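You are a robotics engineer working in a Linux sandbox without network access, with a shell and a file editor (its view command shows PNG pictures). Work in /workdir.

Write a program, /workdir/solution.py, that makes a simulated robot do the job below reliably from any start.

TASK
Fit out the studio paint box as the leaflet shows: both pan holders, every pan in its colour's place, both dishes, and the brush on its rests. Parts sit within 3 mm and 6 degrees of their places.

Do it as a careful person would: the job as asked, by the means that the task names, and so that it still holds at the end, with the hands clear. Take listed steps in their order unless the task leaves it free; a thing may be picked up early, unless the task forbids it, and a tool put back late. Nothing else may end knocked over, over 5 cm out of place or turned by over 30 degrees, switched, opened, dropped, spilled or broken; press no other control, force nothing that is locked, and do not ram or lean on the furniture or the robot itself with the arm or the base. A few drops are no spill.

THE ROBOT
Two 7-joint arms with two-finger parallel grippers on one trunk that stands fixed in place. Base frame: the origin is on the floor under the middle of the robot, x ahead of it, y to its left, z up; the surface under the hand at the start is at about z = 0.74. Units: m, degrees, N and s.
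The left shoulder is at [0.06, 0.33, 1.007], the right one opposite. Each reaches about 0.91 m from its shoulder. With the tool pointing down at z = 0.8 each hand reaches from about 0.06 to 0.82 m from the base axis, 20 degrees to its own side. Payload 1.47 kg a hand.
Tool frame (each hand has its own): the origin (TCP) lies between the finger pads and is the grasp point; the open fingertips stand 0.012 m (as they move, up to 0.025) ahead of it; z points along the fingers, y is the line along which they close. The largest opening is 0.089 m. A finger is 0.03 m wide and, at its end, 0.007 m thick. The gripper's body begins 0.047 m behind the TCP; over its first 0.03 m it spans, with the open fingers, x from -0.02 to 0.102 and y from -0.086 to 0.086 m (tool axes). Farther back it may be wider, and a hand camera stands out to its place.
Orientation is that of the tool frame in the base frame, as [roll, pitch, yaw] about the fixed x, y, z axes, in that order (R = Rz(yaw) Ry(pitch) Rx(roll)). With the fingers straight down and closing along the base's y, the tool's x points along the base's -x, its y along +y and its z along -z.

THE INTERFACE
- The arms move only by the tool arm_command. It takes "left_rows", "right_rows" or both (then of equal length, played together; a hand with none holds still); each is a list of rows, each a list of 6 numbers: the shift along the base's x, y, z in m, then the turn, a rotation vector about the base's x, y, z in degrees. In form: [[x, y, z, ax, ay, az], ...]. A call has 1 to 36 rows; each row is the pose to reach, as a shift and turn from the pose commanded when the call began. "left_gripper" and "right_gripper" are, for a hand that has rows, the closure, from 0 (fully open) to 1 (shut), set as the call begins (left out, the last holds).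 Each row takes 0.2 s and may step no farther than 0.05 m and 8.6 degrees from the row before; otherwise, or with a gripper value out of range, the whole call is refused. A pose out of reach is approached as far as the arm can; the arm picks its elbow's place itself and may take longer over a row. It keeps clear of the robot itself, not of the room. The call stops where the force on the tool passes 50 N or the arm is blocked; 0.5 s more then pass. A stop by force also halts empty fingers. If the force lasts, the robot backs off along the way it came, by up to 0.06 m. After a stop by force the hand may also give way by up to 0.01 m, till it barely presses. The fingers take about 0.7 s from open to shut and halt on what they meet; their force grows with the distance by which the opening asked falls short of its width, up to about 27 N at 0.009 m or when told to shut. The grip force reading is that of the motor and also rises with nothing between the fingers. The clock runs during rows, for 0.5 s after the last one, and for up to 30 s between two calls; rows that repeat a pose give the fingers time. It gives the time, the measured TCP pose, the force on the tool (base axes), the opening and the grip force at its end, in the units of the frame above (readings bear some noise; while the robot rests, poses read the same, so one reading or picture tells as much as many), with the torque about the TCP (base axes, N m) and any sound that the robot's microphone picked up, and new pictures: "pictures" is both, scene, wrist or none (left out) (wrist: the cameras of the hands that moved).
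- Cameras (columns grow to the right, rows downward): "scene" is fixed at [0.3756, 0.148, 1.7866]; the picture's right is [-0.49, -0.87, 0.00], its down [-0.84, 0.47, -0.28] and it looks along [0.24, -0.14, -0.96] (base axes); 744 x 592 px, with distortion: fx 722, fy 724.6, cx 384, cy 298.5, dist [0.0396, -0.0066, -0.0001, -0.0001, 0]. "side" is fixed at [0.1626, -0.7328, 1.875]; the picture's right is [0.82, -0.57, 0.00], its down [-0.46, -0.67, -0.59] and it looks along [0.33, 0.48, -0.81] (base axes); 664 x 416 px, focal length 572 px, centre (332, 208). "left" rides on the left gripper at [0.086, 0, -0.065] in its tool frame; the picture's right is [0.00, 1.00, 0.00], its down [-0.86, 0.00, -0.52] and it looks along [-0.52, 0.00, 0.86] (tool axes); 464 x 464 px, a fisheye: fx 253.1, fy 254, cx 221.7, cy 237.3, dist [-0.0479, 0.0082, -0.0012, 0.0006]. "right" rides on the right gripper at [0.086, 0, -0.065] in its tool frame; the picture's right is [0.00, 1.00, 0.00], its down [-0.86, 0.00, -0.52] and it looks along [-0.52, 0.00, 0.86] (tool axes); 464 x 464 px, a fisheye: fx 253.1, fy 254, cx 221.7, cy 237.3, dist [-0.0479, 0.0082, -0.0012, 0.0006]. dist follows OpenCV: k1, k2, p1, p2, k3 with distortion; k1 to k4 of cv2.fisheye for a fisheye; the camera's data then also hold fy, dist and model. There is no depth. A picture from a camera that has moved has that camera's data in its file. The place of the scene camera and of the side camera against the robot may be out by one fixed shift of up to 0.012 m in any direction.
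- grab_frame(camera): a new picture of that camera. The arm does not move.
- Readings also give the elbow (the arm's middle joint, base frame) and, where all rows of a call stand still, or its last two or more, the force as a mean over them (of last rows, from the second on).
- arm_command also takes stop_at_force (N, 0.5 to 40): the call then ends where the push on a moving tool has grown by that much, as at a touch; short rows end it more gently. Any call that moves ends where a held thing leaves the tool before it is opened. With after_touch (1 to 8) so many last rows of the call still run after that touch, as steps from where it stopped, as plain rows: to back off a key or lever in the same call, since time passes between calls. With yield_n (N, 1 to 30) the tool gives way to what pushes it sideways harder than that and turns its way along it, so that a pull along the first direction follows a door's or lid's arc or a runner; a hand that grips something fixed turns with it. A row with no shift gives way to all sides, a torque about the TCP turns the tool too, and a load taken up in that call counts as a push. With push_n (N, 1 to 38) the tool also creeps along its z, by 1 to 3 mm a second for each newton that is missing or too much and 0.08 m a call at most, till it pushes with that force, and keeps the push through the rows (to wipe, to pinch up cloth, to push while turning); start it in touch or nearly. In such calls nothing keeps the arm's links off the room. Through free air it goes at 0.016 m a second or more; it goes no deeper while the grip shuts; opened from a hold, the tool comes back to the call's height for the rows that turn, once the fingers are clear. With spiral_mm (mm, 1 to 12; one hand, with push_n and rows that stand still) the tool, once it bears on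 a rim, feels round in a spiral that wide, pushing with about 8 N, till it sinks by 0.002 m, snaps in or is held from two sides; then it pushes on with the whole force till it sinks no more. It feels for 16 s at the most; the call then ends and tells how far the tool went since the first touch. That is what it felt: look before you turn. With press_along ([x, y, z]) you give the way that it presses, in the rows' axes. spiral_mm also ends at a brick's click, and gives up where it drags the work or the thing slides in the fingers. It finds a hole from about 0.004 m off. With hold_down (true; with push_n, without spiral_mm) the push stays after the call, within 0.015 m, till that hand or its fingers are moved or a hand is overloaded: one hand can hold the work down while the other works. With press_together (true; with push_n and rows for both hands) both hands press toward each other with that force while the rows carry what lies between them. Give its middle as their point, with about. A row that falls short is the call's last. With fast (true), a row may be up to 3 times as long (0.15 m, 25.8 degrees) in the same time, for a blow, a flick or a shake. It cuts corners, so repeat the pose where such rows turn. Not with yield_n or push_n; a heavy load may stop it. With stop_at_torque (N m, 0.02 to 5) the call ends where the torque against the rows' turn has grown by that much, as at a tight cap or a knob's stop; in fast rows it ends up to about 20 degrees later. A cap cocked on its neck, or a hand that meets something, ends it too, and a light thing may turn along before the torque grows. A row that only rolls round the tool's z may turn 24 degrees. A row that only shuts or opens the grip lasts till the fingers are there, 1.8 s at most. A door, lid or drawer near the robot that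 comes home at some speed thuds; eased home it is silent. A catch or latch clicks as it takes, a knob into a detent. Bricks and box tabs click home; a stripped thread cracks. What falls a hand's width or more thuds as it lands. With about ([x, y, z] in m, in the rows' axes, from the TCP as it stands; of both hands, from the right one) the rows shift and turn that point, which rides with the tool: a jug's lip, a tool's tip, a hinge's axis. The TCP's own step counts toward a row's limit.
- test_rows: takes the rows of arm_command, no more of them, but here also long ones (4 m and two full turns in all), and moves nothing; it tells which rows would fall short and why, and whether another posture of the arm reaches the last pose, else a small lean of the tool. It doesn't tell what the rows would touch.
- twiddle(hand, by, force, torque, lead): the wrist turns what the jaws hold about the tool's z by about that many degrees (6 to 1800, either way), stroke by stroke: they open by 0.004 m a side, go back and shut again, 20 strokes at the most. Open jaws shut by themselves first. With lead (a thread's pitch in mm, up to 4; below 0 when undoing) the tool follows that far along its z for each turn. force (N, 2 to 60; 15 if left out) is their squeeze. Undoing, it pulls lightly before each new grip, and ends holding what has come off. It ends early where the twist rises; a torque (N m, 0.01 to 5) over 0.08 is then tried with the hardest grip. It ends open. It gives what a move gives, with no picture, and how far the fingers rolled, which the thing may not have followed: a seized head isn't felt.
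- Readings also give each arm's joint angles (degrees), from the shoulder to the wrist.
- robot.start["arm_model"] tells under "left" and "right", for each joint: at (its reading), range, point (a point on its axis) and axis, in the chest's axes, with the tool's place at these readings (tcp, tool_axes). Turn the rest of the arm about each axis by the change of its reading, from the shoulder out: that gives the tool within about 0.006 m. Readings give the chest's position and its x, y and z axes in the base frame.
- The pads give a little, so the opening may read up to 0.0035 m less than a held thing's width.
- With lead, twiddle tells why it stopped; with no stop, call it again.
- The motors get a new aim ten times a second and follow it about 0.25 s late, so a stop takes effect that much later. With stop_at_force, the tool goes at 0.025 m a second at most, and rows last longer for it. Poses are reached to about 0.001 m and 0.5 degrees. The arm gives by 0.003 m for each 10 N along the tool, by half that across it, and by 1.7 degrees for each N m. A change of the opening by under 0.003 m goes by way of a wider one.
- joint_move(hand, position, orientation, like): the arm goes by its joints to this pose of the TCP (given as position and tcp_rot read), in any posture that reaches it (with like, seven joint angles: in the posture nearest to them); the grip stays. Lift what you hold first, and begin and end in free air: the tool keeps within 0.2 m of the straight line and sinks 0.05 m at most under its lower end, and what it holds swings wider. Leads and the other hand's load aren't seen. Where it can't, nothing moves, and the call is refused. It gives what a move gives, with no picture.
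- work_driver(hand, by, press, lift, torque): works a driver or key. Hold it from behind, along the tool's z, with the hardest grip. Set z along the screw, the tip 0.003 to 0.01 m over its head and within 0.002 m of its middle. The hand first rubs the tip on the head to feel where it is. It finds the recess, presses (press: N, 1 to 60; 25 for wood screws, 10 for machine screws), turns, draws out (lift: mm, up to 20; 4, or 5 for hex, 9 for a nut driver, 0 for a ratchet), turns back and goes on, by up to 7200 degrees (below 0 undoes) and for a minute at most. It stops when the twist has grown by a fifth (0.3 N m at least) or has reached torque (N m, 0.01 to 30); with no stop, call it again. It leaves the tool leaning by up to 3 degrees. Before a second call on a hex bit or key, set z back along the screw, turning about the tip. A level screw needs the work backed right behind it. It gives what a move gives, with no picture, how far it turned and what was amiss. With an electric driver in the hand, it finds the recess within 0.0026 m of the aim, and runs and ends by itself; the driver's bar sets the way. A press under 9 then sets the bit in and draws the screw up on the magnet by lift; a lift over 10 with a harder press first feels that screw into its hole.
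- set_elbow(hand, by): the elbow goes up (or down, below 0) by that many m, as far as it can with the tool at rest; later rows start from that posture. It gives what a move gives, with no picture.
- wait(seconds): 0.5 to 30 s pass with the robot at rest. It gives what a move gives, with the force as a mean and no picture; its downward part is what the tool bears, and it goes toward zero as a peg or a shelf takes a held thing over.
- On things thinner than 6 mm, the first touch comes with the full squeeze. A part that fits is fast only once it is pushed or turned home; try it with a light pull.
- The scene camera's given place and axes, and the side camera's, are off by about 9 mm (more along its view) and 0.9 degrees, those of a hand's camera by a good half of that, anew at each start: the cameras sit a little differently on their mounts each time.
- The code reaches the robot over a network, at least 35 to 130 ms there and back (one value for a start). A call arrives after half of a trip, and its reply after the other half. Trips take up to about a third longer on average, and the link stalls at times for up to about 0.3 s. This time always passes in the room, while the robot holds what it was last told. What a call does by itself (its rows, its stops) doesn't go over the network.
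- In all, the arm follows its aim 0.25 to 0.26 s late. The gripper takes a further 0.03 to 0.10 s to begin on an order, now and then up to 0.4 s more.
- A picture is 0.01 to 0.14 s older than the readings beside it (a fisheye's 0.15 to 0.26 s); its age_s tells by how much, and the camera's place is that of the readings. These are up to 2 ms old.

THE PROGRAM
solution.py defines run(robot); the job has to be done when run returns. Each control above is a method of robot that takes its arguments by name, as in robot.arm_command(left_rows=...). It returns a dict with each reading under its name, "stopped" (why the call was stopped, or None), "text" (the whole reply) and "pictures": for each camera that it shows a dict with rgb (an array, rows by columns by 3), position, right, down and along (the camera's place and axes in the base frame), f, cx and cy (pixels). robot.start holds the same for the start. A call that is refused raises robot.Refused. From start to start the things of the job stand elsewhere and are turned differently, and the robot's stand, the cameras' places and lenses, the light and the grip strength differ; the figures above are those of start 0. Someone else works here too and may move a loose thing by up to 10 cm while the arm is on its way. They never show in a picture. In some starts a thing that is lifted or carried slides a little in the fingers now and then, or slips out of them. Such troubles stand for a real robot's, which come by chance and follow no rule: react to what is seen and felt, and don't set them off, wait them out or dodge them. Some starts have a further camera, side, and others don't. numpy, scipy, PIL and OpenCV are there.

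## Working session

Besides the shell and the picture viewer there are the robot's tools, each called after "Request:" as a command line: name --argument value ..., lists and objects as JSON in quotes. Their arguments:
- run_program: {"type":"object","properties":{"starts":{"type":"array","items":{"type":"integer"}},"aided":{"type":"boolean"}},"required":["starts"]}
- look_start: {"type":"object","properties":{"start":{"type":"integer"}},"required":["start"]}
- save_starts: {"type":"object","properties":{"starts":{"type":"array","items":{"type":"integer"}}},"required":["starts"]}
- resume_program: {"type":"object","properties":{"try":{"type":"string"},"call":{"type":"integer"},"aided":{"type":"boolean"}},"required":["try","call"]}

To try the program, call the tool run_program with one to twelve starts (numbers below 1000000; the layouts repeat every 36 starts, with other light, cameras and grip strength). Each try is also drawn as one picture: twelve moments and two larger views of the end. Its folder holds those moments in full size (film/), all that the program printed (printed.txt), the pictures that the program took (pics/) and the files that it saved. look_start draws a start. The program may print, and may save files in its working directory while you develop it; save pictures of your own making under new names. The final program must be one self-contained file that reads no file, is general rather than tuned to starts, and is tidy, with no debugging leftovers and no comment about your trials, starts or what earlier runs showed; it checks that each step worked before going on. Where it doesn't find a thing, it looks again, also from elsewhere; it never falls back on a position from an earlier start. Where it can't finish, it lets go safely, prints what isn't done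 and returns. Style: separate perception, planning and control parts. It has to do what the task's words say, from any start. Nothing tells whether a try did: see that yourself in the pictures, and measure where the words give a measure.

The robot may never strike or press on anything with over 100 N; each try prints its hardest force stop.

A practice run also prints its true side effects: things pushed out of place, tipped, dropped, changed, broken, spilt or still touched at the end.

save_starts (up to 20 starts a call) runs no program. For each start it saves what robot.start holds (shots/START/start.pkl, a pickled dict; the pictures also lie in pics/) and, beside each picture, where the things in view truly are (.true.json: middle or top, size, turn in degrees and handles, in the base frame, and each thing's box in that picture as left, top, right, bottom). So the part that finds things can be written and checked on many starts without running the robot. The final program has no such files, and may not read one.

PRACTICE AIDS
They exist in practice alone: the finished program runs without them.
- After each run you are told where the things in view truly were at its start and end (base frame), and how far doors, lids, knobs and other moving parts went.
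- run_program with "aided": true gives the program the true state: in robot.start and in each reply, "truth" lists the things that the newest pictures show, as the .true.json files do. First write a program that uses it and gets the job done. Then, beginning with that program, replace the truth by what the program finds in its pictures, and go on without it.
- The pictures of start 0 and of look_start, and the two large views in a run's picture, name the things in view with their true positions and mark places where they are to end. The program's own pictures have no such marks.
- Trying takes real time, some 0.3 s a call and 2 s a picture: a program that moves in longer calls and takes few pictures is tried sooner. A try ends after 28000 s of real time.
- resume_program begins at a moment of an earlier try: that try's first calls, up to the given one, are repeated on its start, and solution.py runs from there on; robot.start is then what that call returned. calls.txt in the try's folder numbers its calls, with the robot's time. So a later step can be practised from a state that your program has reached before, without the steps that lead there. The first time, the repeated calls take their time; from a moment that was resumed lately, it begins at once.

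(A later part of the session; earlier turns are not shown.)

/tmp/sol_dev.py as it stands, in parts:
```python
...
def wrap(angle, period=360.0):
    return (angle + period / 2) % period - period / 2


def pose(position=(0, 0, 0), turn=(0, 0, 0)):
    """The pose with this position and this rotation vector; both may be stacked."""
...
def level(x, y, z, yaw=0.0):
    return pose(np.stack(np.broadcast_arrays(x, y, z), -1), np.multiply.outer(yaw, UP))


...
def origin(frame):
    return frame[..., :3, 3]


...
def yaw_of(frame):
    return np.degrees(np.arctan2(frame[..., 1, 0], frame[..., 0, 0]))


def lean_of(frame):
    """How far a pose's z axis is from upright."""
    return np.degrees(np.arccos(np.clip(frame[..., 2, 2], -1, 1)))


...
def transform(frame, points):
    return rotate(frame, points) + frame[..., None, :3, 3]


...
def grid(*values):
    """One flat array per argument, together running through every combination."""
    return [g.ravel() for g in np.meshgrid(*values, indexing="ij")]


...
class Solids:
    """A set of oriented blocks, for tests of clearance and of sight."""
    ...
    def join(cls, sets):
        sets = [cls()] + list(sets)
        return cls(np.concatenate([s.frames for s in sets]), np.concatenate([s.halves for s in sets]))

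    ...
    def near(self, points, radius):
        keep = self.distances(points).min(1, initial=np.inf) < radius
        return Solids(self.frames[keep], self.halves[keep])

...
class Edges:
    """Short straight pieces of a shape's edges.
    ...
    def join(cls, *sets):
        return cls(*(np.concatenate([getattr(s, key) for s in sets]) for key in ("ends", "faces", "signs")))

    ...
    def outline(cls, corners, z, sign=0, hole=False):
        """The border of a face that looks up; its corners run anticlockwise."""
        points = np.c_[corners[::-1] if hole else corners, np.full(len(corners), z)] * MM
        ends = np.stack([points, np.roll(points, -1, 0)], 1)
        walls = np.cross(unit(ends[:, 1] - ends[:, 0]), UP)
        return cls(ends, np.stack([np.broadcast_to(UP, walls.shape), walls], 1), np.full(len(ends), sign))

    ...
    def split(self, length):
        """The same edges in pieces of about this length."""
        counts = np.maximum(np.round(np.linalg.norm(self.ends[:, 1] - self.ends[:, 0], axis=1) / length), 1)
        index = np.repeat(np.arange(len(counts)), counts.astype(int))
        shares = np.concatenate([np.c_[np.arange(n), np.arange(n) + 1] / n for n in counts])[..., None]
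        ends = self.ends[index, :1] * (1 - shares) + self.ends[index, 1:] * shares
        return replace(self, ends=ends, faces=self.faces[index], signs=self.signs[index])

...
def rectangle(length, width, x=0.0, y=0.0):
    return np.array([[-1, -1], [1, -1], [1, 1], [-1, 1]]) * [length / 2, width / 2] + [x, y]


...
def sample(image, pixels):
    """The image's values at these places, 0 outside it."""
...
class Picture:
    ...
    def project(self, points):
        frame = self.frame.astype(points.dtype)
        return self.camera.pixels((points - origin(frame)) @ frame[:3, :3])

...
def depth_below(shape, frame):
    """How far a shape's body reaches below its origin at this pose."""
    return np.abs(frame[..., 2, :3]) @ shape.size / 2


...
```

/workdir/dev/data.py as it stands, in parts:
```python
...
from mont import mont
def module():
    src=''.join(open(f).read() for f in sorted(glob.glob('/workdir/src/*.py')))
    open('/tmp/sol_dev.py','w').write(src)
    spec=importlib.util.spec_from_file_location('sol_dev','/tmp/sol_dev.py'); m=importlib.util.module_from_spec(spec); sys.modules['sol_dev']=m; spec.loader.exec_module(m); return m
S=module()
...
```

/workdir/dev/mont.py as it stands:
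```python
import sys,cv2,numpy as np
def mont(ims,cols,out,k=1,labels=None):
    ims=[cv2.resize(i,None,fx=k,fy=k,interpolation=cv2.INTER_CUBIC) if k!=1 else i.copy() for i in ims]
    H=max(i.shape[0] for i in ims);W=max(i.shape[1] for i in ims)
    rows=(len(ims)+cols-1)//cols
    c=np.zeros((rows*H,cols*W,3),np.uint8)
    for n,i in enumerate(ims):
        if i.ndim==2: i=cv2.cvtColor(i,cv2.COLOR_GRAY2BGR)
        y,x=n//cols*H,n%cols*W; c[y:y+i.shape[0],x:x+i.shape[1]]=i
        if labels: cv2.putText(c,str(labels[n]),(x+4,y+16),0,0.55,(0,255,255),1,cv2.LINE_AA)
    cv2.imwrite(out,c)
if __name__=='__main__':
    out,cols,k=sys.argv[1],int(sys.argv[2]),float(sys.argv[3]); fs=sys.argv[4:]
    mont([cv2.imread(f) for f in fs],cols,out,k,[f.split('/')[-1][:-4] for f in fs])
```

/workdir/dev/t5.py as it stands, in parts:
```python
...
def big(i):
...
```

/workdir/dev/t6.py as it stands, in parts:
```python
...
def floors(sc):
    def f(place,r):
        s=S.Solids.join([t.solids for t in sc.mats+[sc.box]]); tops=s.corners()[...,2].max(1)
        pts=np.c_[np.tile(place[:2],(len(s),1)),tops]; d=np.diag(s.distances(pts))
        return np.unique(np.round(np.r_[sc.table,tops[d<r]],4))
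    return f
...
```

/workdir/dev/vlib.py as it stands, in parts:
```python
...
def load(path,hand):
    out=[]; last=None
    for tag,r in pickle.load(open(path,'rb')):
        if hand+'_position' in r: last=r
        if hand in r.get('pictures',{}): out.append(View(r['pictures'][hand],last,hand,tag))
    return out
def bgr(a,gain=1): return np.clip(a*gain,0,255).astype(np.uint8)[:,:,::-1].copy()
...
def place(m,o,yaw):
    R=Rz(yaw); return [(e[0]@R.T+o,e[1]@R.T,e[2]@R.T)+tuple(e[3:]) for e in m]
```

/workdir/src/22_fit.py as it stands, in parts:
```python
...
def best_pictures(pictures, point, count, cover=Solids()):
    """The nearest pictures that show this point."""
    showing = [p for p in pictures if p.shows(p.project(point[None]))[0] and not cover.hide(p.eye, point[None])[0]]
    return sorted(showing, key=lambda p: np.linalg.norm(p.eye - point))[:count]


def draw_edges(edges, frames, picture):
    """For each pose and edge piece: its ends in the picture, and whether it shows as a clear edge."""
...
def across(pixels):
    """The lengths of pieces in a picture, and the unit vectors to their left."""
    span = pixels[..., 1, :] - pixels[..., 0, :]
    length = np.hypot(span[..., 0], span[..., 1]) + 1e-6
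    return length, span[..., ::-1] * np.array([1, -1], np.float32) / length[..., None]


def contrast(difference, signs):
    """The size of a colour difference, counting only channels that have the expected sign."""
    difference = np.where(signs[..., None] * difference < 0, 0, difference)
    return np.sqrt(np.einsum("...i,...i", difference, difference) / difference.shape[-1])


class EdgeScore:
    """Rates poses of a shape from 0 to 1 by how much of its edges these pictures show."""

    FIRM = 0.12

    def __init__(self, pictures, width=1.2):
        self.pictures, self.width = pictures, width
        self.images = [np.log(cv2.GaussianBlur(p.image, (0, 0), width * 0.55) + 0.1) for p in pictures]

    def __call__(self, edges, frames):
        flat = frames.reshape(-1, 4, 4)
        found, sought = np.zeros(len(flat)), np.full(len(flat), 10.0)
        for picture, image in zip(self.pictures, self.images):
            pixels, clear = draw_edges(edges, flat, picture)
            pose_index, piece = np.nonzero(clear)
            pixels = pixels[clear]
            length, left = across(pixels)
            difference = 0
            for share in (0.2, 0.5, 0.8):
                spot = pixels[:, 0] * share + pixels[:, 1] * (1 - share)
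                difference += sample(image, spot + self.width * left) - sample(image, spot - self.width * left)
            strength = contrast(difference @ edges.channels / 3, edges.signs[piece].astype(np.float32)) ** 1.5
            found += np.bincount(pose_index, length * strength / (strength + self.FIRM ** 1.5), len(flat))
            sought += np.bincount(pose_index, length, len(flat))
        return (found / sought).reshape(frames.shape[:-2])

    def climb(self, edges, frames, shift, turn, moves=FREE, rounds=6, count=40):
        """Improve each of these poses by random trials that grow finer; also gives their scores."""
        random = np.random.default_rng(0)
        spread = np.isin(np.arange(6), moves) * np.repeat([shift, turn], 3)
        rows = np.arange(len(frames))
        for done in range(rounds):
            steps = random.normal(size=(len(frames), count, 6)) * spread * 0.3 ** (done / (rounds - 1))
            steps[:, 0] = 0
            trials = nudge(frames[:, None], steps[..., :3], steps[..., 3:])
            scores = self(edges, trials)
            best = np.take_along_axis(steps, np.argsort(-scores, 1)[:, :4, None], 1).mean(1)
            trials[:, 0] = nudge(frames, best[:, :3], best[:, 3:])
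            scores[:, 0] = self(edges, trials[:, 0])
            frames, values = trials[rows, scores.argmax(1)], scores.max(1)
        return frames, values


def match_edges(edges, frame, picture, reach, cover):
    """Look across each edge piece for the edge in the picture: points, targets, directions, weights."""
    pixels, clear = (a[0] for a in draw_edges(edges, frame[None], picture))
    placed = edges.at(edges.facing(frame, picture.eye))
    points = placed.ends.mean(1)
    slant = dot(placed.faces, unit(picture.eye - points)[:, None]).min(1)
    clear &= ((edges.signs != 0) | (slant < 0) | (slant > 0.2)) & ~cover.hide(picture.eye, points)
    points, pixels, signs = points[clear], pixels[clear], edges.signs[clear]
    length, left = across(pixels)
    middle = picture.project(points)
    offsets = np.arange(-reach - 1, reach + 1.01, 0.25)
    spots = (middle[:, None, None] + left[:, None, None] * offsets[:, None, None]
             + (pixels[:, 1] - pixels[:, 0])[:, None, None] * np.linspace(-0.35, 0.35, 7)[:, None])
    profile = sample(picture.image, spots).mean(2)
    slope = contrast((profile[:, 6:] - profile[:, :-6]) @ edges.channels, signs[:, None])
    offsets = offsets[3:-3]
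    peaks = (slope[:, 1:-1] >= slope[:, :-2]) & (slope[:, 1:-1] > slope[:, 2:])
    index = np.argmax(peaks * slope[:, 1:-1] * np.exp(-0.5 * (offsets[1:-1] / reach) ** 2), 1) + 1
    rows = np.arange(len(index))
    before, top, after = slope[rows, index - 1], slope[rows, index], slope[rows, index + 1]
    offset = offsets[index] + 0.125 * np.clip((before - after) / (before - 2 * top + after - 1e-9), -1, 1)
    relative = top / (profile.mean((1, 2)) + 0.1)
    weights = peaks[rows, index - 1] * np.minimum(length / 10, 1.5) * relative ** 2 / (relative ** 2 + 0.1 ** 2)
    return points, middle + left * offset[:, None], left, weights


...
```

View /workdir/v/a.png

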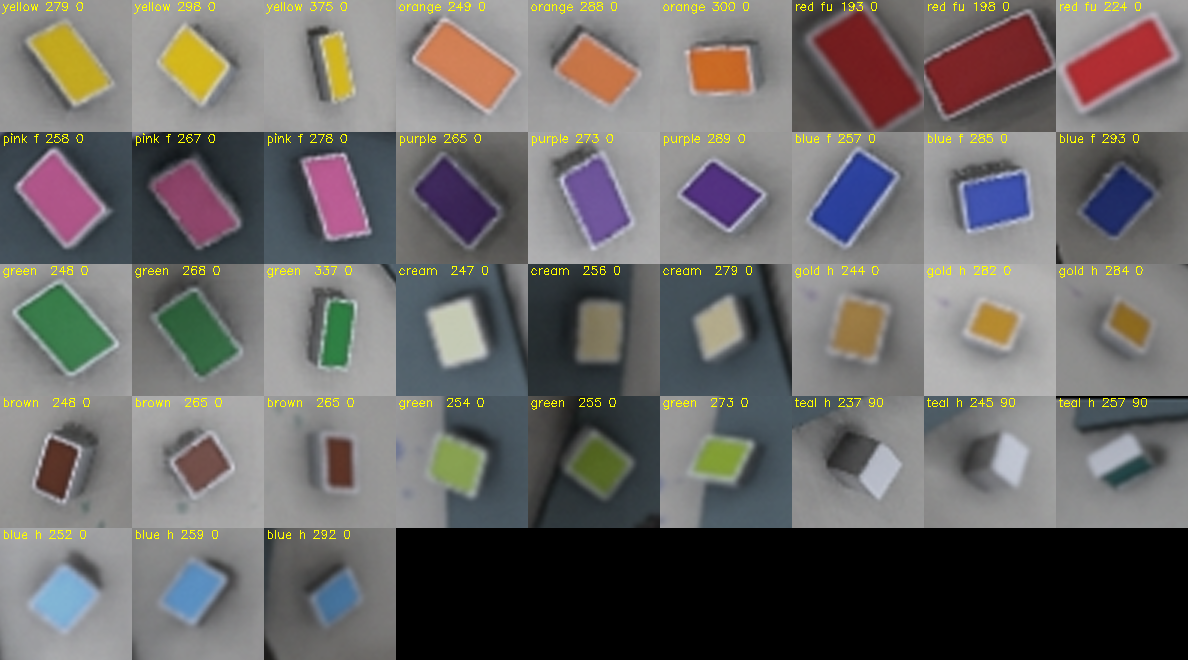

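```bash
cd /workdir && python - <<'E'
import re
s=open('src/22_fit.py').read()
old=s[s.index('class EdgeScore:'):s.index('    def climb(')]
new='''class EdgeScore:
    """Rates poses of a shape from 0 to 1 by how much of its edges these pictures show."""

    def __init__(self, pictures, width=1.2):
        self.pictures, self.width = pictures, width
        self.images = [self.prepare(p.image) for p in pictures]

    def prepare(self, image):
        return np.log(cv2.GaussianBlur(image, (0, 0), self.width * 0.55) + 0.1)

    def rate(self, left, right, middle, signs):
        strength = contrast((left - right).mean(0), signs) ** 1.5
        return strength / (strength + 0.12 ** 1.5)

    def __call__(self, edges, frames):
        flat = frames.reshape(-1, 4, 4)
        found, sought = np.zeros(len(flat)), np.full(len(flat), 10.0)
        shares = np.array([0.17, 0.5, 0.83], np.float32)[:, None, None]
        for picture, image in zip(self.pictures, self.images):
            pixels, clear = draw_edges(edges, flat, picture)
            pose_index, piece = np.nonzero(clear)
            pixels = pixels[clear]
            length, aside = across(pixels)
            spots = pixels[:, 0] * shares + pixels[:, 1] * (1 - shares)
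            left, right = (sample(image, spots + way * self.width * aside) @ edges.channels for way in (1, -1))
            middle = sample(image, picture.project(origin(flat)))[pose_index]
            rating = self.rate(left, right, middle, edges.signs[piece].astype(np.float32))
            found += np.bincount(pose_index, length * rating, len(flat))
            sought += np.bincount(pose_index, length, len(flat))
        return (found / sought).reshape(frames.shape[:-2])

'''
s=s.replace(old,new)
s=s.replace('''def match_edges(''','''class FaceScore(EdgeScore):
    """Rates poses of a plain face: it has the colour of its middle right up to its border, and no farther."""

    def prepare(self, image):
        return cv2.GaussianBlur(image, (0, 0), self.width * 0.35)

    def rate(self, left, right, middle, signs):
        outside, inside = contrast(middle - right, signs), contrast(middle - left, 0 * signs)
        return np.maximum((outside - inside) / (outside + inside + 0.04), 0).mean(0)


def match_edges(''')
open('src/22_fit.py','w').write(s)
E
cat > dev/t8.py <<'E'
from t6 import *
MM=1e-3
def faces():
    out=[]
    for shape in S.PANS:
        w,l,h=shape.size/MM
        for name,turn,size,sign in (('up',(0,0,0),(w-2.4,l-2.4),-1),('side',(0,90,0),(h,l),1),('end',(90,0,0),(w,h),1),('down',(180,0,0),(w,l),1)):
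            lie=S.pose(turn=turn); d=S.depth_below(shape,lie)
            out.append(NS(shape=shape,name=name,to_pan=S.pose([0,0,-d])@lie,height=2*d,edges=S.Edges.outline(S.rectangle(*size),0,sign)))
    return out
F=faces()
def match(place,P,sc,cover):
    views=S.best_pictures(P,place,5,cover.near(place,.15))
    rough,fine=S.FaceScore(views[:3],2.2),S.FaceScore(views,1.2)
    fl=sc.floors(place,.018); res=[]
    x,y,z,yaw=S.grid(np.arange(-9,10,3)*MM,np.arange(-9,10,3)*MM,fl,np.arange(0,180,15))
    for f in F:
        fr=S.level(place[0]+x,place[1]+y,z+f.height,yaw); s=rough(f.edges,fr); fr=fr[np.argsort(-s)[:4]]
        fr,s=fine.climb(f.edges,fr,1.2*MM,5,S.SLIDING,rounds=4,count=20)
        k=s.argmax(); lv=(s[k],fr[k])
        fr,s=fine.climb(f.edges,fr[[k]],1.2*MM,10,S.FREE,rounds=8,count=60)
        res.append(NS(f=f,level=lv[0],lf=lv[1]@f.to_pan,free=s[0],ff=fr[0]@f.to_pan))
    return res
if __name__=='__main__':
  for i in [int(a) for a in sys.argv[1:]] or ids():
    P,sc,T=big(i); sc.floors=floors(sc); t=time.time()
    cover=S.Solids.join([t.solids for t in [sc.box,sc.leaflet]+sc.holders])
    for n,tr in T.items():
        if not n.endswith('pan'): continue
        c=np.array(tr['centre']); r=match(c+[.004,-.003,.004],P,sc,cover)
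        a=sorted(r,key=lambda r:-r.level); b=sorted(r,key=lambda r:-r.free)
        print(i,'%-10s'%n[:10],'%3d'%tr['tilt'],'L',a[0].f.shape.name[0],a[0].f.name,'%.2f/%.2f'%(a[0].level,a[1].level),np.round((S.origin(a[0].lf)-c)*1000+[0,0,1],1),round(S.wrap(S.yaw_of(a[0].lf)-tr['yaw'],180)),
          'F',b[0].f.shape.name[0],b[0].f.name,'%.2f/%.2f'%(b[0].free,b[1].free),np.round((S.origin(b[0].ff)-c)*1000+[0,0,1]),round(S.lean_of(b[0].ff)))
    print('%.1fs'%(time.time()-t))
E
cd dev && python t8.py 0 9
```

```text
0 yellow ful   0 L h up 0.54/0.43 [-2.7 -2.3 -0.2] -3 F f up 0.60/0.57 [-1.  1.  0.] 22
0 orange ful   0 L h up 0.54/0.43 [-2.4 -3.5 -0.2] -1 F h up 0.57/0.56 [-2. -4.  1.] 7
0 red full p   0 L f up 0.58/0.57 [ 0.5 -0.6 -0.2] 1 F f up 0.71/0.58 [-1. -0. -0.] 14
0 pink full    0 L f down 0.48/0.41 [-0.2  0.2 -0.2] -1 F f down 0.49/0.43 [0. 0. 0.] 175
0 purple ful   0 L f up 0.62/0.55 [ 0.1  0.5 -0.2] -1 F f up 0.67/0.57 [-0.  0.  1.] 3
0 blue full    0 L f up 0.50/0.46 [ 0.5  0.3 -0.2] 0 F f up 0.54/0.47 [1. 1. 1.] 12
0 green full   0 L f up 0.64/0.61 [ 0.2  0.  -0.2] 1 F f up 0.71/0.62 [0. 1. 1.] 11
0 cream half   0 L h down 0.65/0.49 [ 0.1  0.3 -0.2] 0 F h down 0.65/0.50 [0. 0. 0.] 179
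0 gold half    0 L h up 0.43/0.28 [ 1.1 -0.4 -0.2] 1 F h up 0.54/0.33 [-1.  1.  1.] 18
0 brown half   0 L h up 0.58/0.32 [-0.3  0.5 -0.2] 1 F h up 0.72/0.39 [-1. -0.  1.] 14
0 green half   0 L h up 0.37/0.28 [ 3.4 -1.  -0.2] 89 F h up 0.42/0.31 [-1. -0. -0.] 27
0 teal half   90 L h end 0.63/0.39 [-0.6 -0.7  0.3] 1 F h end 0.64/0.52 [ 0. -0.  1.] 85
0 blue half    0 L h down 0.33/0.29 [ 0.1  0.3 -0.2] -1 F h down 0.34/0.33 [ 1.  1. -0.] 170
3.6s
9 yellow ful   0 L h up 0.50/0.37 [ 2.7  2.9 -0.3] 1 F f up 0.57/0.54 [ 1. -0. -0.] 18
9 red full p   0 L f up 0.61/0.60 [ 0.8  0.1 -0.3] 1 F f up 0.69/0.61 [-0.  1.  0.] 11
9 pink full   35 L h up 0.32/0.24 [0.6 0.  1.7] 11 F h up 0.46/0.31 [ 2. -1.  4.] 26
9 purple ful   0 L f up 0.60/0.53 [-0.   0.6 -0.3] 0 F f up 0.65/0.54 [1. 0. 1.] 9
9 blue full    0 L f up 0.58/0.52 [-0.1  0.3 -0.3] -1 F f up 0.63/0.53 [ 0. -0.  1.] 4
9 green full   0 L h up 0.58/0.56 [ 0.5 -4.8 -0.3] 0 F f up 0.71/0.60 [-1.  0.  1.] 12
9 cream half   0 L h down 0.53/0.33 [ 0.2 -0.5 -0.3] -1 F h down 0.53/0.42 [ 0. -1. -0.] 176
9 gold half    0 L h up 0.38/0.26 [-0.3 -2.7 -0.3] -90 F h up 0.44/0.27 [-0. -0. -1.] 20
9 brown half   0 L h up 0.66/0.31 [ 0.9  0.5 -0.3] 0 F h up 0.74/0.44 [-1. -0.  1.] 13
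9 green half   0 L h up 0.36/0.32 [ 2.8 -0.6 -0.3] -86 F h up 0.39/0.35 [ 1.  0. -1.] 20
9 teal half   90 L h end 0.66/0.41 [-0.6  0.1  0.2] -1 F h end 0.66/0.52 [-0.  0.  1.] 89
9 blue half    0 L h down 0.30/0.30 [-0.2 -0.1 -0.3] 1 F h side 0.35/0.34 [ 1. -1. -4.] 91
9 grey half    0 L h up 0.33/0.29 [-1.6 -0.1 -0.3] -90 F h up 0.37/0.31 [-2.  0.  1.] 5
3.8s
```

```bash
cd /workdir && sed -n 1,60p dev/vlib.py; cat dev/m7.py | head -20; python - <<'E'
import pickle
L=pickle.load(open('/workdir/runs/006_start3/log.pkl','rb'))
print(type(L),len(L)); print([ (l[0] if isinstance(l,tuple) else l.get('tag')) for l in L])
E
```

```text
import numpy as np, cv2, pickle
from scipy.spatial.transform import Rotation as Rot
from scipy.optimize import least_squares
def rv(v): return Rot.from_rotvec(v).as_matrix()
def Rz(d): return Rot.from_euler('z',d,degrees=True).as_matrix()
class View:
    def __init__(s,pic,rep=None,hand=None,tag=''):
        s.rgb=pic['rgb']; s.img=s.rgb.astype(np.float32); s.tag=tag; s.hand=hand
        R=np.array([pic['right'],pic['down'],pic['along']]).T; u,_,vt=np.linalg.svd(R); s.R0=u@vt; s.p0=np.array(pic['position'])
        s.R,s.p=s.R0,s.p0
        s.f=np.array([pic['f'],pic.get('fy',pic['f'])]); s.c=np.array([pic['cx'],pic['cy']]); s.k=np.array(pic.get('dist',[0]*5)); s.fish=pic.get('model')=='fisheye'
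        if rep is not None and hand+'_position' in rep:
            s.tp=np.array(rep[hand+'_position']); s.tR=Rot.from_euler('xyz',rep[hand+'_tcp_rot'],degrees=True).as_matrix(); s.w=rep[hand+'_gripper_width']
    def corr(s,d):
        s.R=s.R0@rv(d[3:6]); s.p=s.p0+s.R0@d[:3]
    def proj(s,P):
        q=(np.asarray(P)-s.p)@s.R; r=np.hypot(q[...,0],q[...,1])+1e-12
        if s.fish:
            t=np.arctan2(r,q[...,2]); t2=t*t; k=s.k
            g=t*(1+t2*(k[0]+t2*(k[1]+t2*(k[2]+t2*k[3]))))/r
        else:
            r2=(r/q[...,2])**2; g=(1+r2*(s.k[0]+r2*s.k[1]))/q[...,2]
        return q[...,:2]*g[...,None]*s.f+s.c
    def ray(s,uv):
        m=(np.asarray(uv,float)-s.c)/s.f; d=np.hypot(m[...,0],m[...,1])+1e-12; t=d.copy(); k=s.k
        for _ in range(8):
            t2=t*t; t=d/(1+t2*(k[0]+t2*(k[1]+t2*(k[2]+t2*k[3]))))
        return np.concatenate([m*(np.sin(t)/d)[...,None],np.cos(t)[...,None]],-1)@s.R.T
    def hit(s,uv,z):
        d=s.ray(uv); return s.p+d*((z-s.p[2])/d[...,2])[...,None]
    def sample(s,uv,cubic=False):
        uv=np.asarray(uv,np.float32); return cv2.remap(s.img,uv[...,0],uv[...,1],cv2.INTER_CUBIC if cubic else cv2.INTER_LINEAR)
    def plane(s,o,ex,ey,nx,ny,res):
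        a,b=np.meshgrid((np.arange(nx)-nx/2+.5)*res,(np.arange(ny)-ny/2+.5)*res)
        return s.sample(s.proj(np.array(o)+a[...,None]*np.array(ex)-b[...,None]*np.array(ey)),True)
def load(path,hand):
    out=[]; last=None
    for tag,r in pickle.load(open(path,'rb')):
        if hand+'_position' in r: last=r
        if hand in r.get('pictures',{}): out.append(View(r['pictures'][hand],last,hand,tag))
    return out
def bgr(a,gain=1): return np.clip(a*gain,0,255).astype(np.uint8)[:,:,::-1].copy()
def seg(a,b,n,m=0.08):
    t=np.linspace(m,1-m,n)[:,None]; a,b=np.array(a,float),np.array(b,float); return a+(b-a)*t,np.tile((b-a)/np.linalg.norm(b-a),(n,1))
def cat(l): return np.vstack([a for a,b in l]),np.vstack([b for a,b in l])
def search(v,P,T,rng,pol=None):
    uv=v.proj(P); t=v.proj(P+T*1e-4)-uv; t/=np.linalg.norm(t,axis=1)[:,None]; n=np.c_[-t[:,1],t[:,0]]
    s=np.arange(-rng-1,rng+1.01,0.25)
    prof=sum(v.sample(uv[:,None]+n[:,None]*s[None,:,None]+t[:,None]*k,True) for k in(-1.5,-0.5,0.5,1.5))/4
    g=np.linalg.norm(prof[:,4:]-prof[:,:-4],axis=2); sc=s[2:-2]
    i=np.argmax(g[:,1:-1]*np.exp(-0.5*(sc[1:-1]/(rng*1.2))**2),1)+1; r=np.arange(len(P))
    a,b,c=g[r,i-1],g[r,i],g[r,i+1]; off=sc[i]+0.25*np.clip(0.5*(a-c)/(a-2*b+c-1e-9),-1,1)
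    ok=(uv[:,1]<275)|((uv[:,1]<370)&(abs(uv[:,0]-v.c[0])<60)); ok&=(uv.min(1)>6)&(uv.max(1)<457)&(np.linalg.norm(uv-v.c,axis=1)<245)&(b>4)&(i>1)&(i<len(sc)-2)
    return uv+n*off[:,None],n,ok,b
def search2(v,P,T,N,rng,sign=1):
    """N: 3D direction toward the darker side"""
    uv=v.proj(P); t=v.proj(P+T*1e-4)-uv; t/=np.linalg.norm(t,axis=1)[:,None]; n=np.c_[-t[:,1],t[:,0]]
    n*=np.sign(np.sum(n*(v.proj(P+N*1e-4)-uv),1))[:,None]
    s=np.arange(-rng-1,rng+1.01,0.25)
    prof=(sum(v.sample(uv[:,None]+n[:,None]*s[None,:,None]+t[:,None]*k,True) for k in(-1.5,-0.5,0.5,1.5))/4).mean(2)
import sys; sys.path.insert(0,'/workdir/dev')
from vlib import *; from mont import mont
A=load('runs/006_start3/log.pkl','left'); B=load('runs/006_start3/log.pkl','right')
cl,cr=np.load('dev/cal6L.npy'),np.load('dev/cal6R.npy')
for v in A: v.corr(cl)
for v in B: v.corr(cr)
Br=[v for v in B if v.tag.startswith('brush')]; D=[v for v in B if v.tag.startswith('dish')]
def dish(d):
    P,T,N=circ(d['x'],d['y'],d['r'],d['z'],48); return [(P,T,-N,1,0)]
d=fit(D[:3]+Br[:1],dish,dict(x=607,y=-279,z=767,r=27),[6,3,2,1.5],cr)
def brush(d):
    m=[]
    for s in(-1,1):
        P,T=seg((-45,s*d['r'],0),(20,s*d['r'],0),30); m.append((P,T,T*0+[0,s,0],1,0))
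    return place(m,[d['x'],d['y'],d['z']],d['a'])
b=fit([Br[i] for i in (0,1,2,4,5)],brush,dict(x=738,y=-282,z=764,r=5,a=-90),[3,2,1.5],cr,['y'])
def mat(d):
    P,T,N=rect(0,0,d['L'],d['W'],0,30,30); return place([(P,T,N,1,1)],[d['x'],d['y'],d['z']],d['a'])
m=fit(D+Br,mat,dict(x=655,y=-283,z=749,L=212,W=200,a=0),[10,5,3,2],cr)
fit([v for v in A if v.tag[:2] in('FH','HH') or v.tag[:3]=='box'],mat,dict(x=655,y=262,z=749,L=212,W=200,a=0),[10,5,3,2],cl)
<class 'list'> 149
['start', 'park', 'leaf0', 'leaf1', 'leaf2', 'leaf2b', 'leaf3', 'leaf4', 'leaf4b', 'back', 'jm', 'jm', 'tmp', 'box0', 'tmp', 'box1', 'tmp', 'box2', 'tmp', 'box3', 'tmp', 'box4', 'tmp', 'box5', 'tmp', 'small', 'small', 'small', 'small', 'small', 'small', 'small', 'small', 'small', 'small', 'way', 'FH hover', 'FH down', 'FH fine', 'FH fine', 'FH shut', 'FH lift', 'FH carry', 'FH low', 'FH fine', 'FH fine', 'FH in', 'FH open', 'FH up', 'HH hover', 'HH down', 'HH fine', 'HH fine', 'HH fine', 'HH shut', 'HH lift', 'HH carry', 'HH low', 'HH fine', 'HH fine', 'HH fine', 'HH fine', 'HH in', 'HH open', 'HH up', 'red full pan hover', 'red full pan down', 'red full pan fine', 'red full pan fine', 'red full pan fine', 'red full pan shut', 'red full pan lift', 'red full pan carry', 'red full pan low', 'red full pan fine', 'red full pan in', 'red full pan open', 'red full pan up', 'pink full pan hover', 'pink full pan down', 'pink full pan fine', 'pink full pan fine', 'pink full pan shut', 'pink full pan lift', 'pink full pan carry', 'pink full pan low', 'pink full pan fine', 'pink full pan fine', 'pink full pan fine', 'pink full pan fine', 'pink full pan in', 'pink full pan open', 'pink full pan up', 'way', 'park', 'way', 'tmp', 'box0', 'tmp', 'box1', 'tmp', 'box2', 'tmp', 'box3', 'tmp', 'box4', 'tmp', 'box5', 'way', 'teal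 half pan hover', 'teal half pan down', 'teal half pan fine', 'teal half pan fine', 'teal half pan fine', 'teal half pan shut', 'teal half pan lift', 'teal half pan carry', 'teal half pan low', 'teal half pan fine', 'teal half pan fine', 'teal half pan fine', 'teal half pan fine', 'teal half pan in', 'teal half pan open', 'teal half pan up', 'tmp', 'brush0', 'tmp', 'brush1', 'tmp', 'brush2', 'tmp', 'brush3', 'tmp', 'brush4', 'tmp', 'brush5', 'tmp', 'brush6', 'tmp', 'dish0', 'tmp', 'dish1', 'tmp', 'dish2', 'tmp', 'dish3', 'tmp', 'dish4']
```

```bash
cd /workdir && cat > dev/m8.py <<'E'
import sys; sys.path.insert(0,'/workdir/dev')
from vlib import *; from mont import mont
A=load('runs/006_start3/log.pkl','left'); B=load('runs/006_start3/log.pkl','right')
V=[v for v in A+B if ' pan ' in v.tag]
print([v.tag for v in V])
ims=[bgr(v.rgb[130:350,112:332],1.3) for v in V if v.tag.split()[-1] in ('hover','down','lift','up','low')]
mont(ims,4,'v/a.png',1.5,[v.tag for v in V if v.tag.split()[-1] in ('hover','down','lift','up','low')])
E
python dev/m8.py
```

```text
['red full pan hover', 'red full pan shut', 'red full pan lift', 'red full pan carry', 'red full pan fine', 'red full pan in', 'red full pan open', 'red full pan up', 'pink full pan hover', 'pink full pan shut', 'pink full pan lift', 'pink full pan carry', 'pink full pan fine', 'pink full pan in', 'pink full pan open', 'pink full pan up', 'teal half pan hover', 'teal half pan shut', 'teal half pan lift', 'teal half pan carry', 'teal half pan fine', 'teal half pan in', 'teal half pan open', 'teal half pan up']
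```

View /workdir/v/a.png

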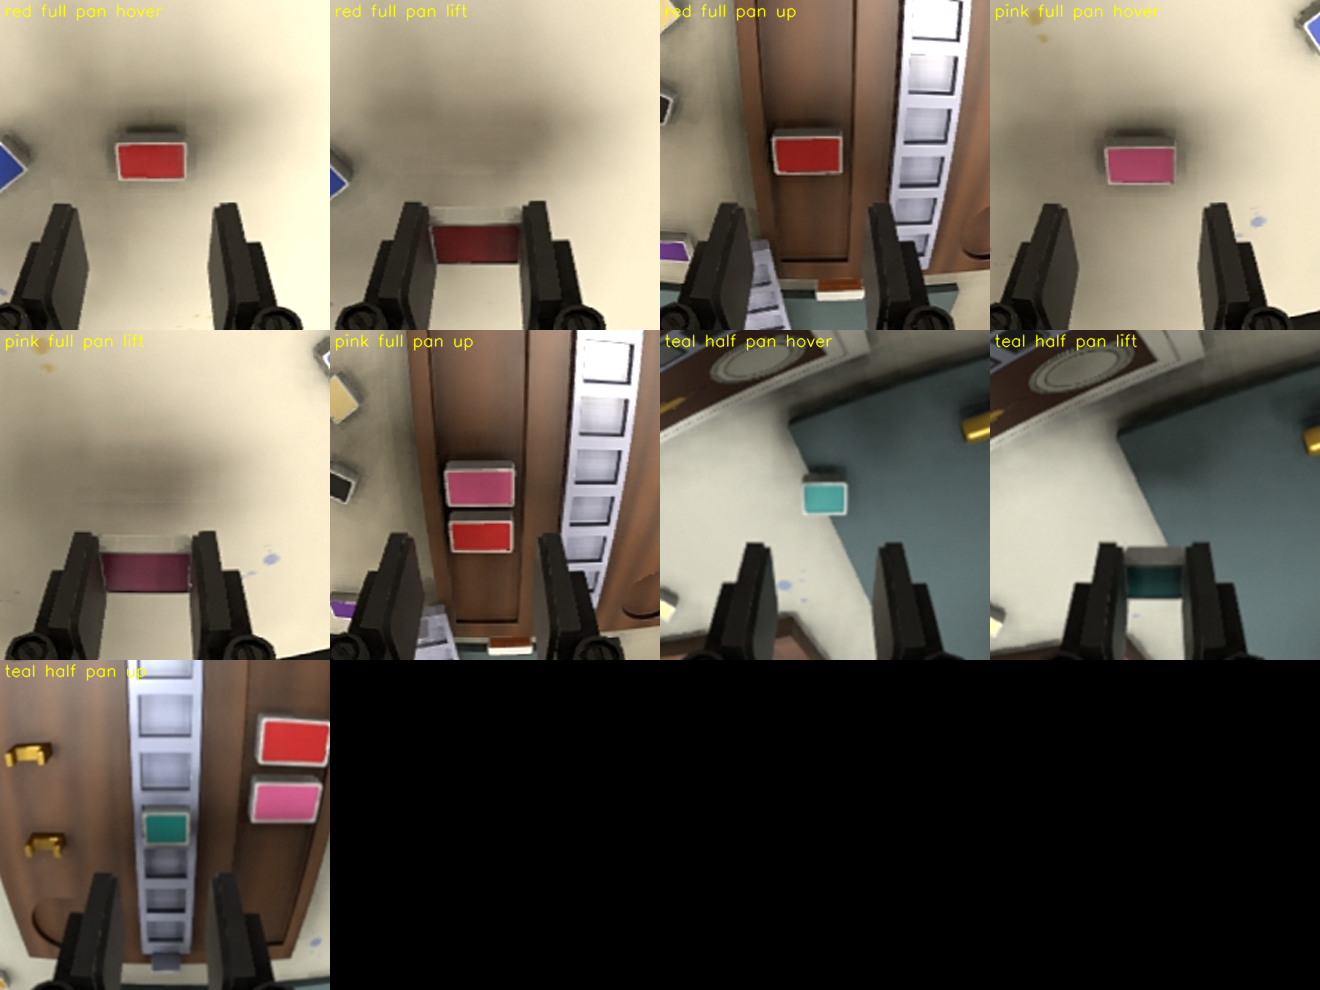

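```bash
cd /workdir && cat > dev/t9.py <<'E'
from t8 import *
# mean colour profile across the paint edge at true poses
rows={}
for i in (0,3,6,7,11,14,21):
    P,sc,T=big(i)
    for n,tr in T.items():
        if not n.endswith('pan') or tr['tilt']>1: continue
        c=np.array(tr['centre']); w,l,h=np.array(tr['size'])
        fr=S.level(c[0],c[1],c[2]+.004,tr['yaw'])
        for p in S.best_pictures(P,c,2):
            d=np.arange(-4,4.1,.5)*MM; out=[]
            for ax,sg in ((0,1),(0,-1),(1,1),(1,-1)):
                pts=np.zeros((len(d),3)); pts[:,ax]=sg*((w,l)[ax]/2+d)
                out.append(S.sample(p.image,p.project(S.transform(fr,pts))))
            rows.setdefault(n,[]).append(np.mean(out,0))
np.set_printoptions(linewidth=200,precision=2,suppress=True)
print(np.arange(-4,4.1,.5))
for n in ('blue full pan','red full pan','yellow full pan','cream half pan','blue half pan','green half pan'):
    m=np.mean(rows[n],0); print(n); print(m.T)
E
cd dev && python t9.py
```

```text
[-4.  -3.5 -3.  -2.5 -2.  -1.5 -1.  -0.5  0.   0.5  1.   1.5  2.   2.5  3.   3.5  4. ]
blue full pan
[[0.34 0.35 0.36 0.41 0.49 0.61 0.74 0.82 0.84 0.8  0.76 0.72 0.71 0.71 0.71 0.72 0.73]
 [0.46 0.46 0.46 0.5  0.57 0.68 0.8  0.87 0.88 0.83 0.77 0.73 0.71 0.71 0.71 0.72 0.73]
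 [0.99 0.97 0.95 0.95 0.97 1.02 1.07 1.07 1.02 0.92 0.82 0.76 0.72 0.71 0.71 0.72 0.73]]
red full pan
[[0.97 0.96 0.95 0.94 0.95 0.97 0.99 0.97 0.91 0.83 0.75 0.71 0.7  0.7  0.72 0.73 0.75]
 [0.34 0.35 0.37 0.42 0.5  0.61 0.72 0.79 0.8  0.76 0.72 0.69 0.69 0.7  0.71 0.73 0.75]
 [0.36 0.37 0.4  0.44 0.53 0.64 0.76 0.82 0.83 0.78 0.73 0.69 0.68 0.69 0.71 0.72 0.74]]
yellow full pan
[[1.17 1.17 1.16 1.15 1.13 1.11 1.06 0.99 0.89 0.78 0.69 0.64 0.62 0.62 0.62 0.63 0.64]
 [1.02 1.02 1.02 1.02 1.02 1.02 1.   0.95 0.86 0.77 0.69 0.64 0.62 0.62 0.63 0.64 0.65]
 [0.3  0.33 0.38 0.44 0.53 0.63 0.71 0.74 0.73 0.69 0.64 0.62 0.61 0.62 0.63 0.64 0.65]]
cream half pan
[[1.1  1.1  1.09 1.08 1.06 1.03 0.98 0.92 0.83 0.73 0.65 0.59 0.57 0.57 0.57 0.58 0.59]
 [1.07 1.07 1.06 1.05 1.04 1.01 0.97 0.91 0.82 0.73 0.66 0.6  0.58 0.58 0.59 0.6  0.61]
 [0.89 0.89 0.9  0.9  0.92 0.92 0.9  0.86 0.8  0.72 0.65 0.6  0.58 0.58 0.59 0.6  0.61]]
blue half pan
[[0.62 0.63 0.64 0.67 0.72 0.76 0.8  0.8  0.77 0.71 0.66 0.62 0.61 0.6  0.61 0.62 0.63]
 [0.95 0.95 0.95 0.95 0.96 0.97 0.96 0.93 0.86 0.77 0.7  0.65 0.63 0.62 0.63 0.64 0.65]
 [1.26 1.25 1.24 1.22 1.21 1.19 1.15 1.07 0.97 0.85 0.75 0.68 0.64 0.64 0.64 0.65 0.66]]
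green half pan
[[0.83 0.83 0.84 0.85 0.86 0.88 0.88 0.86 0.81 0.73 0.66 0.6  0.56 0.55 0.55 0.56 0.57]
 [1.   0.99 0.99 0.99 0.99 0.99 0.98 0.94 0.87 0.78 0.7  0.64 0.6  0.58 0.58 0.59 0.6 ]
 [0.43 0.46 0.5  0.55 0.62 0.7  0.76 0.79 0.78 0.73 0.68 0.63 0.6  0.59 0.6  0.61 0.62]]
```

```bash
cd /workdir && cat > dev/t8.py <<'E'
from t6 import *
MM=1e-3
contrast=S.contrast
class A(S.EdgeScore): pass
class B(S.EdgeScore):
    def prepare(s,image): return cv2.GaussianBlur(image,(0,0),s.width*.35)
    def rate(s,left,right,middle,signs):
        o,i=contrast(middle-right,signs),contrast(middle-left,0*signs)
        d=np.maximum(o-i,0).mean(0)
        return d/(d+.07)
class C(S.EdgeScore):
    def prepare(s,image): return cv2.GaussianBlur(image,(0,0),s.width*.35)
    def rate(s,left,right,middle,signs):
        o,i=contrast(middle-right,0*signs),contrast(middle-left,0*signs)
        d=np.maximum(o-i,0).mean(0)
        return d/(d+.07)
def faces(kind):
    out=[]
    for shape in S.PANS:
        w,l,h=shape.size/MM
        for name,turn,size in (('up',(0,0,0),(w,l)),('side',(0,90,0),(h,l)),('end',(90,0,0),(w,h))):
            lie=S.pose(turn=turn); d=S.depth_below(shape,lie)
            e=S.Edges.outline(S.rectangle(*size),0,1)
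            if name=='up':
                if kind=='A': e=S.Edges.join(e,S.Edges.outline(S.rectangle(w-2.8,l-2.8),0,-1))
                if kind=='B': e=S.Edges.outline(S.rectangle(w-2.8,l-2.8),0,-1)
                if kind=='C': e=S.Edges.outline(S.rectangle(w-2,l-2),0,-1)
            out.append(NS(shape=shape,name=name,to_pan=S.pose([0,0,-d])@lie,height=2*d,edges=e))
    return out
def match(place,P,sc,cover,kind,W=1.4):
    views=S.best_pictures(P,place,5,cover.near(place,.15)); K=globals()[kind]
    rough,fine=K(views[:3],2.2),K(views,W)
    fl=sc.floors(place,.018); res=[]
    x,y,z,yaw=S.grid(np.arange(-9,10,3)*MM,np.arange(-9,10,3)*MM,fl,np.arange(0,180,15))
    for f in faces(kind):
        fr=S.level(place[0]+x,place[1]+y,z+f.height,yaw); s=rough(f.edges,fr); fr=fr[np.argsort(-s)[:4]]
        fr,s=fine.climb(f.edges,fr,1.2*MM,5,S.SLIDING,rounds=4,count=20)
        k=s.argmax(); lv=(s[k],fr[k])
        fr,s=fine.climb(f.edges,fr[[k]],1.2*MM,10,S.FREE,rounds=8,count=60)
        res.append(NS(f=f,level=lv[0],lf=lv[1]@f.to_pan,free=s[0],ff=fr[0]@f.to_pan))
    return res
if __name__=='__main__':
  kind=sys.argv[1]; good=[]; t=time.time()
  for i in [int(a) for a in sys.argv[2:]] or ids():
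    P,sc,T=big(i); sc.floors=floors(sc)
    cover=S.Solids.join([t.solids for t in [sc.box,sc.leaflet]+sc.holders])
    for n,tr in T.items():
        if not n.endswith('pan'): continue
        c=np.array(tr['centre']); r=match(c+[.004,-.003,.004],P,sc,cover,kind)
        a=sorted(r,key=lambda r:-r.level); b=sorted(r,key=lambda r:-r.free)
        e=(S.origin(a[0].lf)-c)*1000+[0,0,1]; dy=S.wrap(S.yaw_of(a[0].lf)-tr['yaw'],180)
        if a[0].f.shape.name in n and np.abs(e).max()<1.5 and abs(S.lean_of(a[0].lf)-tr['tilt'])<5 and (abs(dy)<4 or tr['tilt']>80):
            good.append((a[0].level,a[0].level-a[1].level,b[0].free-a[0].level)); continue
        print(i,'%-10s'%n[:10],'%3d'%tr['tilt'],'L',a[0].f.shape.name[0],a[0].f.name,'%.2f/%.2f'%(a[0].level,a[1].level),np.round(e).astype(int),round(dy),
          'F',b[0].f.shape.name[0],b[0].f.name,'%.2f/%.2f'%(b[0].free,b[1].free),np.round((S.origin(b[0].ff)-c)*1000+[0,0,1]).astype(int),round(S.lean_of(b[0].ff)))
  print(kind,len(good),'score/margin/freegain pct 0,5,50,95,100\n',np.round(np.percentile(good,[0,5,50,95,100],axis=0).T,2),'%.1fs'%(time.time()-t))
E
cd dev && (OMP_NUM_THREADS=1 python t8.py A 0 3 7 9 > /tmp/a.txt & OMP_NUM_THREADS=1 python t8.py B 0 3 7 9 > /tmp/b.txt; wait; python t8.py C 0 3 7 9 >/tmp/c.txt); cat /tmp/a.txt /tmp/b.txt /tmp/c.txt
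```

```text
0 pink full    0 L f side 0.65/0.55 [ 4  1 -5] 43 F f side 0.66/0.59 [ 5  1 -4] 92
0 cream half   0 L h end 0.67/0.64 [ 3  0 -5] -41 F h side 0.71/0.68 [ 0  0 -2] 84
0 brown half   0 L h up 0.82/0.67 [0 1 0] -6 F h up 0.84/0.71 [-1  0  1] 6
0 green half   0 L h up 0.59/0.49 [0 0 0] -15 F h up 0.63/0.56 [-1  1  1] 11
0 blue half    0 L h side 0.36/0.32 [1 1 3] -35 F h up 0.68/0.55 [ 4 -6  3] 75
3 yellow ful   0 L f up 0.58/0.56 [-1  1  0] 6 F f up 0.67/0.56 [1 0 2] 14
3 pink full    0 L h up 0.63/0.57 [13 -3  0] 31 F h up 0.67/0.67 [13 -4 -2] 20
3 green full   0 L h up 0.61/0.61 [13  5  0] -52 F f up 0.70/0.64 [0 0 0] 10
3 cream half   0 L h side 0.56/0.52 [-4  3  3] 36 F h side 0.62/0.59 [ 0  0 -1] 98
3 gold half    0 L h up 0.66/0.47 [-1  0  0] 11 F h up 0.73/0.50 [0 1 2] 6
3 brown half   0 L h up 0.81/0.68 [0 0 0] 9 F h up 0.84/0.69 [0 0 2] 3
3 green half   0 L h up 0.67/0.46 [0 1 0] -9 F h up 0.72/0.53 [-1  0  2] 8
3 teal half    0 L h up 0.67/0.47 [0 0 0] -9 F h up 0.71/0.50 [-1  0  1] 9
3 blue half    0 L h side 0.42/0.40 [4 0 3] -41 F h up 0.64/0.60 [ 1 -7  1] 71
7 yellow ful   0 L h end 0.62/0.60 [  4 -10  -5] -60 F f end 0.63/0.63 [ 1 -5 -2] 85
7 orange ful   0 L f up 0.61/0.57 [-1  0  0] -6 F f up 0.63/0.59 [0 0 0] 7
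7 pink full    0 L f up 0.48/0.45 [-1  1  0] -5 F f up 0.57/0.47 [0 0 2] 5
7 purple ful  21 L f up 0.64/0.62 [0 3 4] -3 F f up 0.80/0.63 [-1  0  1] 26
7 cream half   0 L h up 0.41/0.38 [ -5 -12   0] -39 F h side 0.58/0.51 [ 1 -1 -3] 96
7 green half   0 L f side 0.51/0.49 [ 8  4 -5] 57 F f end 0.62/0.57 [2 7 1] 93
7 teal half    0 L h up 0.44/0.44 [10 -8 -9] -59 F h end 0.55/0.55 [ 7 13 -1] 49
7 blue half    0 L h side 0.63/0.63 [ 1  0 -6] 42 F h side 0.67/0.66 [ 0 -3 -3] 102
9 yellow ful   0 L f up 0.68/0.61 [-1  0  0] 6 F f up 0.74/0.62 [1 0 1] 10
9 pink full   35 L h side 0.58/0.56 [10 -1  5] 67 F h side 0.63/0.63 [ 9 -2  3] 78
9 green full   0 L f up 0.78/0.68 [0 0 0] 4 F f up 0.81/0.69 [-1  0  1] 5
9 cream half   0 L h side 0.45/0.38 [0 0 3] 34 F h side 0.62/0.58 [ 1 -1 -3] 92
9 gold half    0 L h up 0.55/0.40 [-1  0  0] 31 F h up 0.64/0.46 [0 0 1] 9
9 green half   0 L f side 0.51/0.50 [ 8  4 -5] -56 F h side 0.61/0.60 [ 4  9 -6] 63
9 blue half    0 L h up 0.45/0.43 [10 -8  0] 57 F h side 0.54/0.51 [ 0  0 -3] 87
9 grey half    0 L h up 0.41/0.34 [3 2 0] -47 F h up 0.48/0.38 [1 1 1] 14
B 22 score/margin/freegain pct 0,5,50,95,100
 [[0.58 0.66 0.78 0.82 0.9 ]
 [0.06 0.07 0.12 0.19 0.2 ]
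 [0.   0.   0.02 0.04 0.11]] 16.5s
0 green full   0 L f up 0.77/0.68 [0 0 0] -4 F f up 0.79/0.69 [0 1 1] 7
0 brown half   0 L h up 0.79/0.69 [0 1 0] 12 F h up 0.83/0.79 [-1  0  1] 11
3 green full   0 L h end 0.65/0.64 [13  2 -4] 46 F h side 0.69/0.68 [19  3  1] 53
3 brown half   0 L h up 0.79/0.70 [0 0 0] 14 F h up 0.82/0.77 [-1  0  2] 6
3 teal half    0 L h end 0.69/0.65 [ 0  0 -4] 87 F h end 0.69/0.69 [ 0  0 -3] 88
7 purple ful  21 L h side 0.65/0.62 [-4  5 -2] 36 F f up 0.78/0.70 [-1  0  1] 28
7 green full   0 L f up 0.73/0.66 [-1  0  0] -5 F f up 0.77/0.68 [0 0 2] 7
7 gold half    0 L h end 0.62/0.59 [ 0  1 -5] -89 F h end 0.72/0.70 [-2  2 -3] 98
7 brown half   0 L h up 0.74/0.63 [0 0 0] -7 F h up 0.79/0.71 [-1  2  1] 12
7 green half   0 L h up 0.66/0.66 [0 0 0] 5 F h up 0.69/0.67 [-1  1  1] 19
7 teal half    0 L h end 0.62/0.59 [ 0  0 -5] 89 F h up 0.65/0.64 [ 0  1 -2] 20
9 pink full   35 L f up 0.63/0.60 [-1  3 -7] 14 F h end 0.64/0.64 [ 7  2 -1] 115
9 brown half   0 L h up 0.78/0.70 [1 0 0] -9 F h up 0.82/0.76 [-1  0  1] 10
C 39 score/margin/freegain pct 0,5,50,95,100
 [[ 0.59  0.67  0.75  0.8   0.9 ]
 [ 0.    0.05  0.11  0.16  0.17]
 [-0.    0.    0.01  0.04  0.06]] 17.0sTraceback (most recent call last):
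  File "/workdir/dev/t8.py", line 3, in <module>
    contrast=S.contrast
             ^^^^^^^^^^
AttributeError: module 'sol_dev' has no attribute 'contrast'
```

```bash
cd /workdir && sed -i "s#'/tmp/sol_dev.py'#PATH#g; s#^def module():#PATH='/tmp/sol_dev%d.py'%os.getpid()\ndef module():#" dev/data.py && sed -i 's#spec.loader.exec_module(m); return m#spec.loader.exec_module(m); import linecache; linecache.getlines(PATH); return m#' dev/data.py && cd dev && python - <<'E'
s=open('t8.py').read()
s=s.replace("def faces(kind):","""class D(C):
    def rate(s,left,right,middle,signs):
        o,i=contrast(middle-right,0*signs),contrast(middle-left,0*signs)
        d=np.maximum(o-i,0).mean(0)
        return d/(d+.4)*2
class E(C):
    def rate(s,left,right,middle,signs):
        o,i=contrast(middle-right,0*signs),contrast(middle-left,0*signs)
        d=np.maximum(o-i,0).mean(0)
        return d*3
def faces(kind):""").replace("if kind=='C':","if kind in 'CDE':")
open('t8.py','w').write(s)
E
export OMP_NUM_THREADS=1; (python t8.py D 0 3 7 9 > /tmp/a.txt & python t8.py E 0 3 7 9 > /tmp/b.txt; wait); cat /tmp/a.txt /tmp/b.txt
```

```text
0 brown half   0 L h up 0.90/0.71 [0 1 0] 5 F h up 1.00/0.87 [-1  0  1] 9
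3 green full   0 L f side 0.62/0.58 [14  8 -4] 2 F h side 0.67/0.65 [18  7  2] 120
3 teal half    0 L h end 0.62/0.55 [ 0  0 -4] -88 F h end 0.64/0.62 [ 0  0 -3] 87
7 purple ful  21 L h up 0.59/0.56 [ 3 -1  4] 2 F f up 0.84/0.68 [-1  0  1] 29
7 gold half    0 L h end 0.60/0.53 [ 0  1 -5] 89 F h end 0.69/0.66 [-2  2 -3] 99
7 brown half   0 L h up 0.76/0.53 [0 0 0] -5 F h up 0.88/0.71 [-1  1  1] 13
7 teal half    0 L h end 0.52/0.46 [ 0  0 -5] -89 F h end 0.55/0.52 [ 0  0 -3] 95
9 pink full   35 L f up 0.51/0.51 [-1  2 -7] 13 F h side 0.58/0.55 [14  2 -2] 61
9 gold half    0 L h up 0.66/0.48 [0 2 0] 0 F h up 0.68/0.58 [0 2 1] 14
D 43 score/margin/freegain pct 0,5,50,95,100
 [[ 0.46  0.57  0.78  0.92  1.31]
 [ 0.    0.05  0.16  0.25  0.27]
 [-0.    0.    0.03  0.09  0.11]] 16.2s
3 green full   0 L f side 0.70/0.66 [14  4  5] -14 F h side 0.78/0.77 [18  5  2] 64
3 cream half   0 L h up 0.62/0.50 [-1  3  0] -89 F h up 0.64/0.58 [-1  1  1] 13
3 teal half    0 L h end 0.58/0.50 [ 0  0 -4] -87 F h end 0.61/0.59 [ 0  0 -3] 84
7 purple ful  21 L h up 0.63/0.61 [ 2 -2  4] 3 F f up 0.93/0.77 [-1  0  1] 31
7 gold half    0 L h end 0.57/0.48 [ 0  1 -5] 89 F h end 0.67/0.63 [-1  2 -4] 100
7 teal half    0 L h end 0.46/0.38 [ 0  0 -5] 90 F h end 0.48/0.45 [-1  0 -3] 96
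9 pink full   35 L f end 0.50/0.50 [14 -2  3] -1 F h side 0.61/0.56 [14  1 -3] 61
9 gold half    0 L h up 0.63/0.46 [0 2 0] 1 F h up 0.67/0.55 [0 2 2] 16
9 grey half    0 L h up 0.41/0.36 [-1 -2  0] -6 F h up 0.48/0.37 [-1  0  0] 17
E 43 score/margin/freegain pct 0,5,50,95,100
 [[ 0.5   0.55  0.83  1.17  2.51]
 [ 0.01  0.03  0.16  0.4   0.44]
 [-0.01  0.    0.04  0.17  0.21]] 16.3s
```

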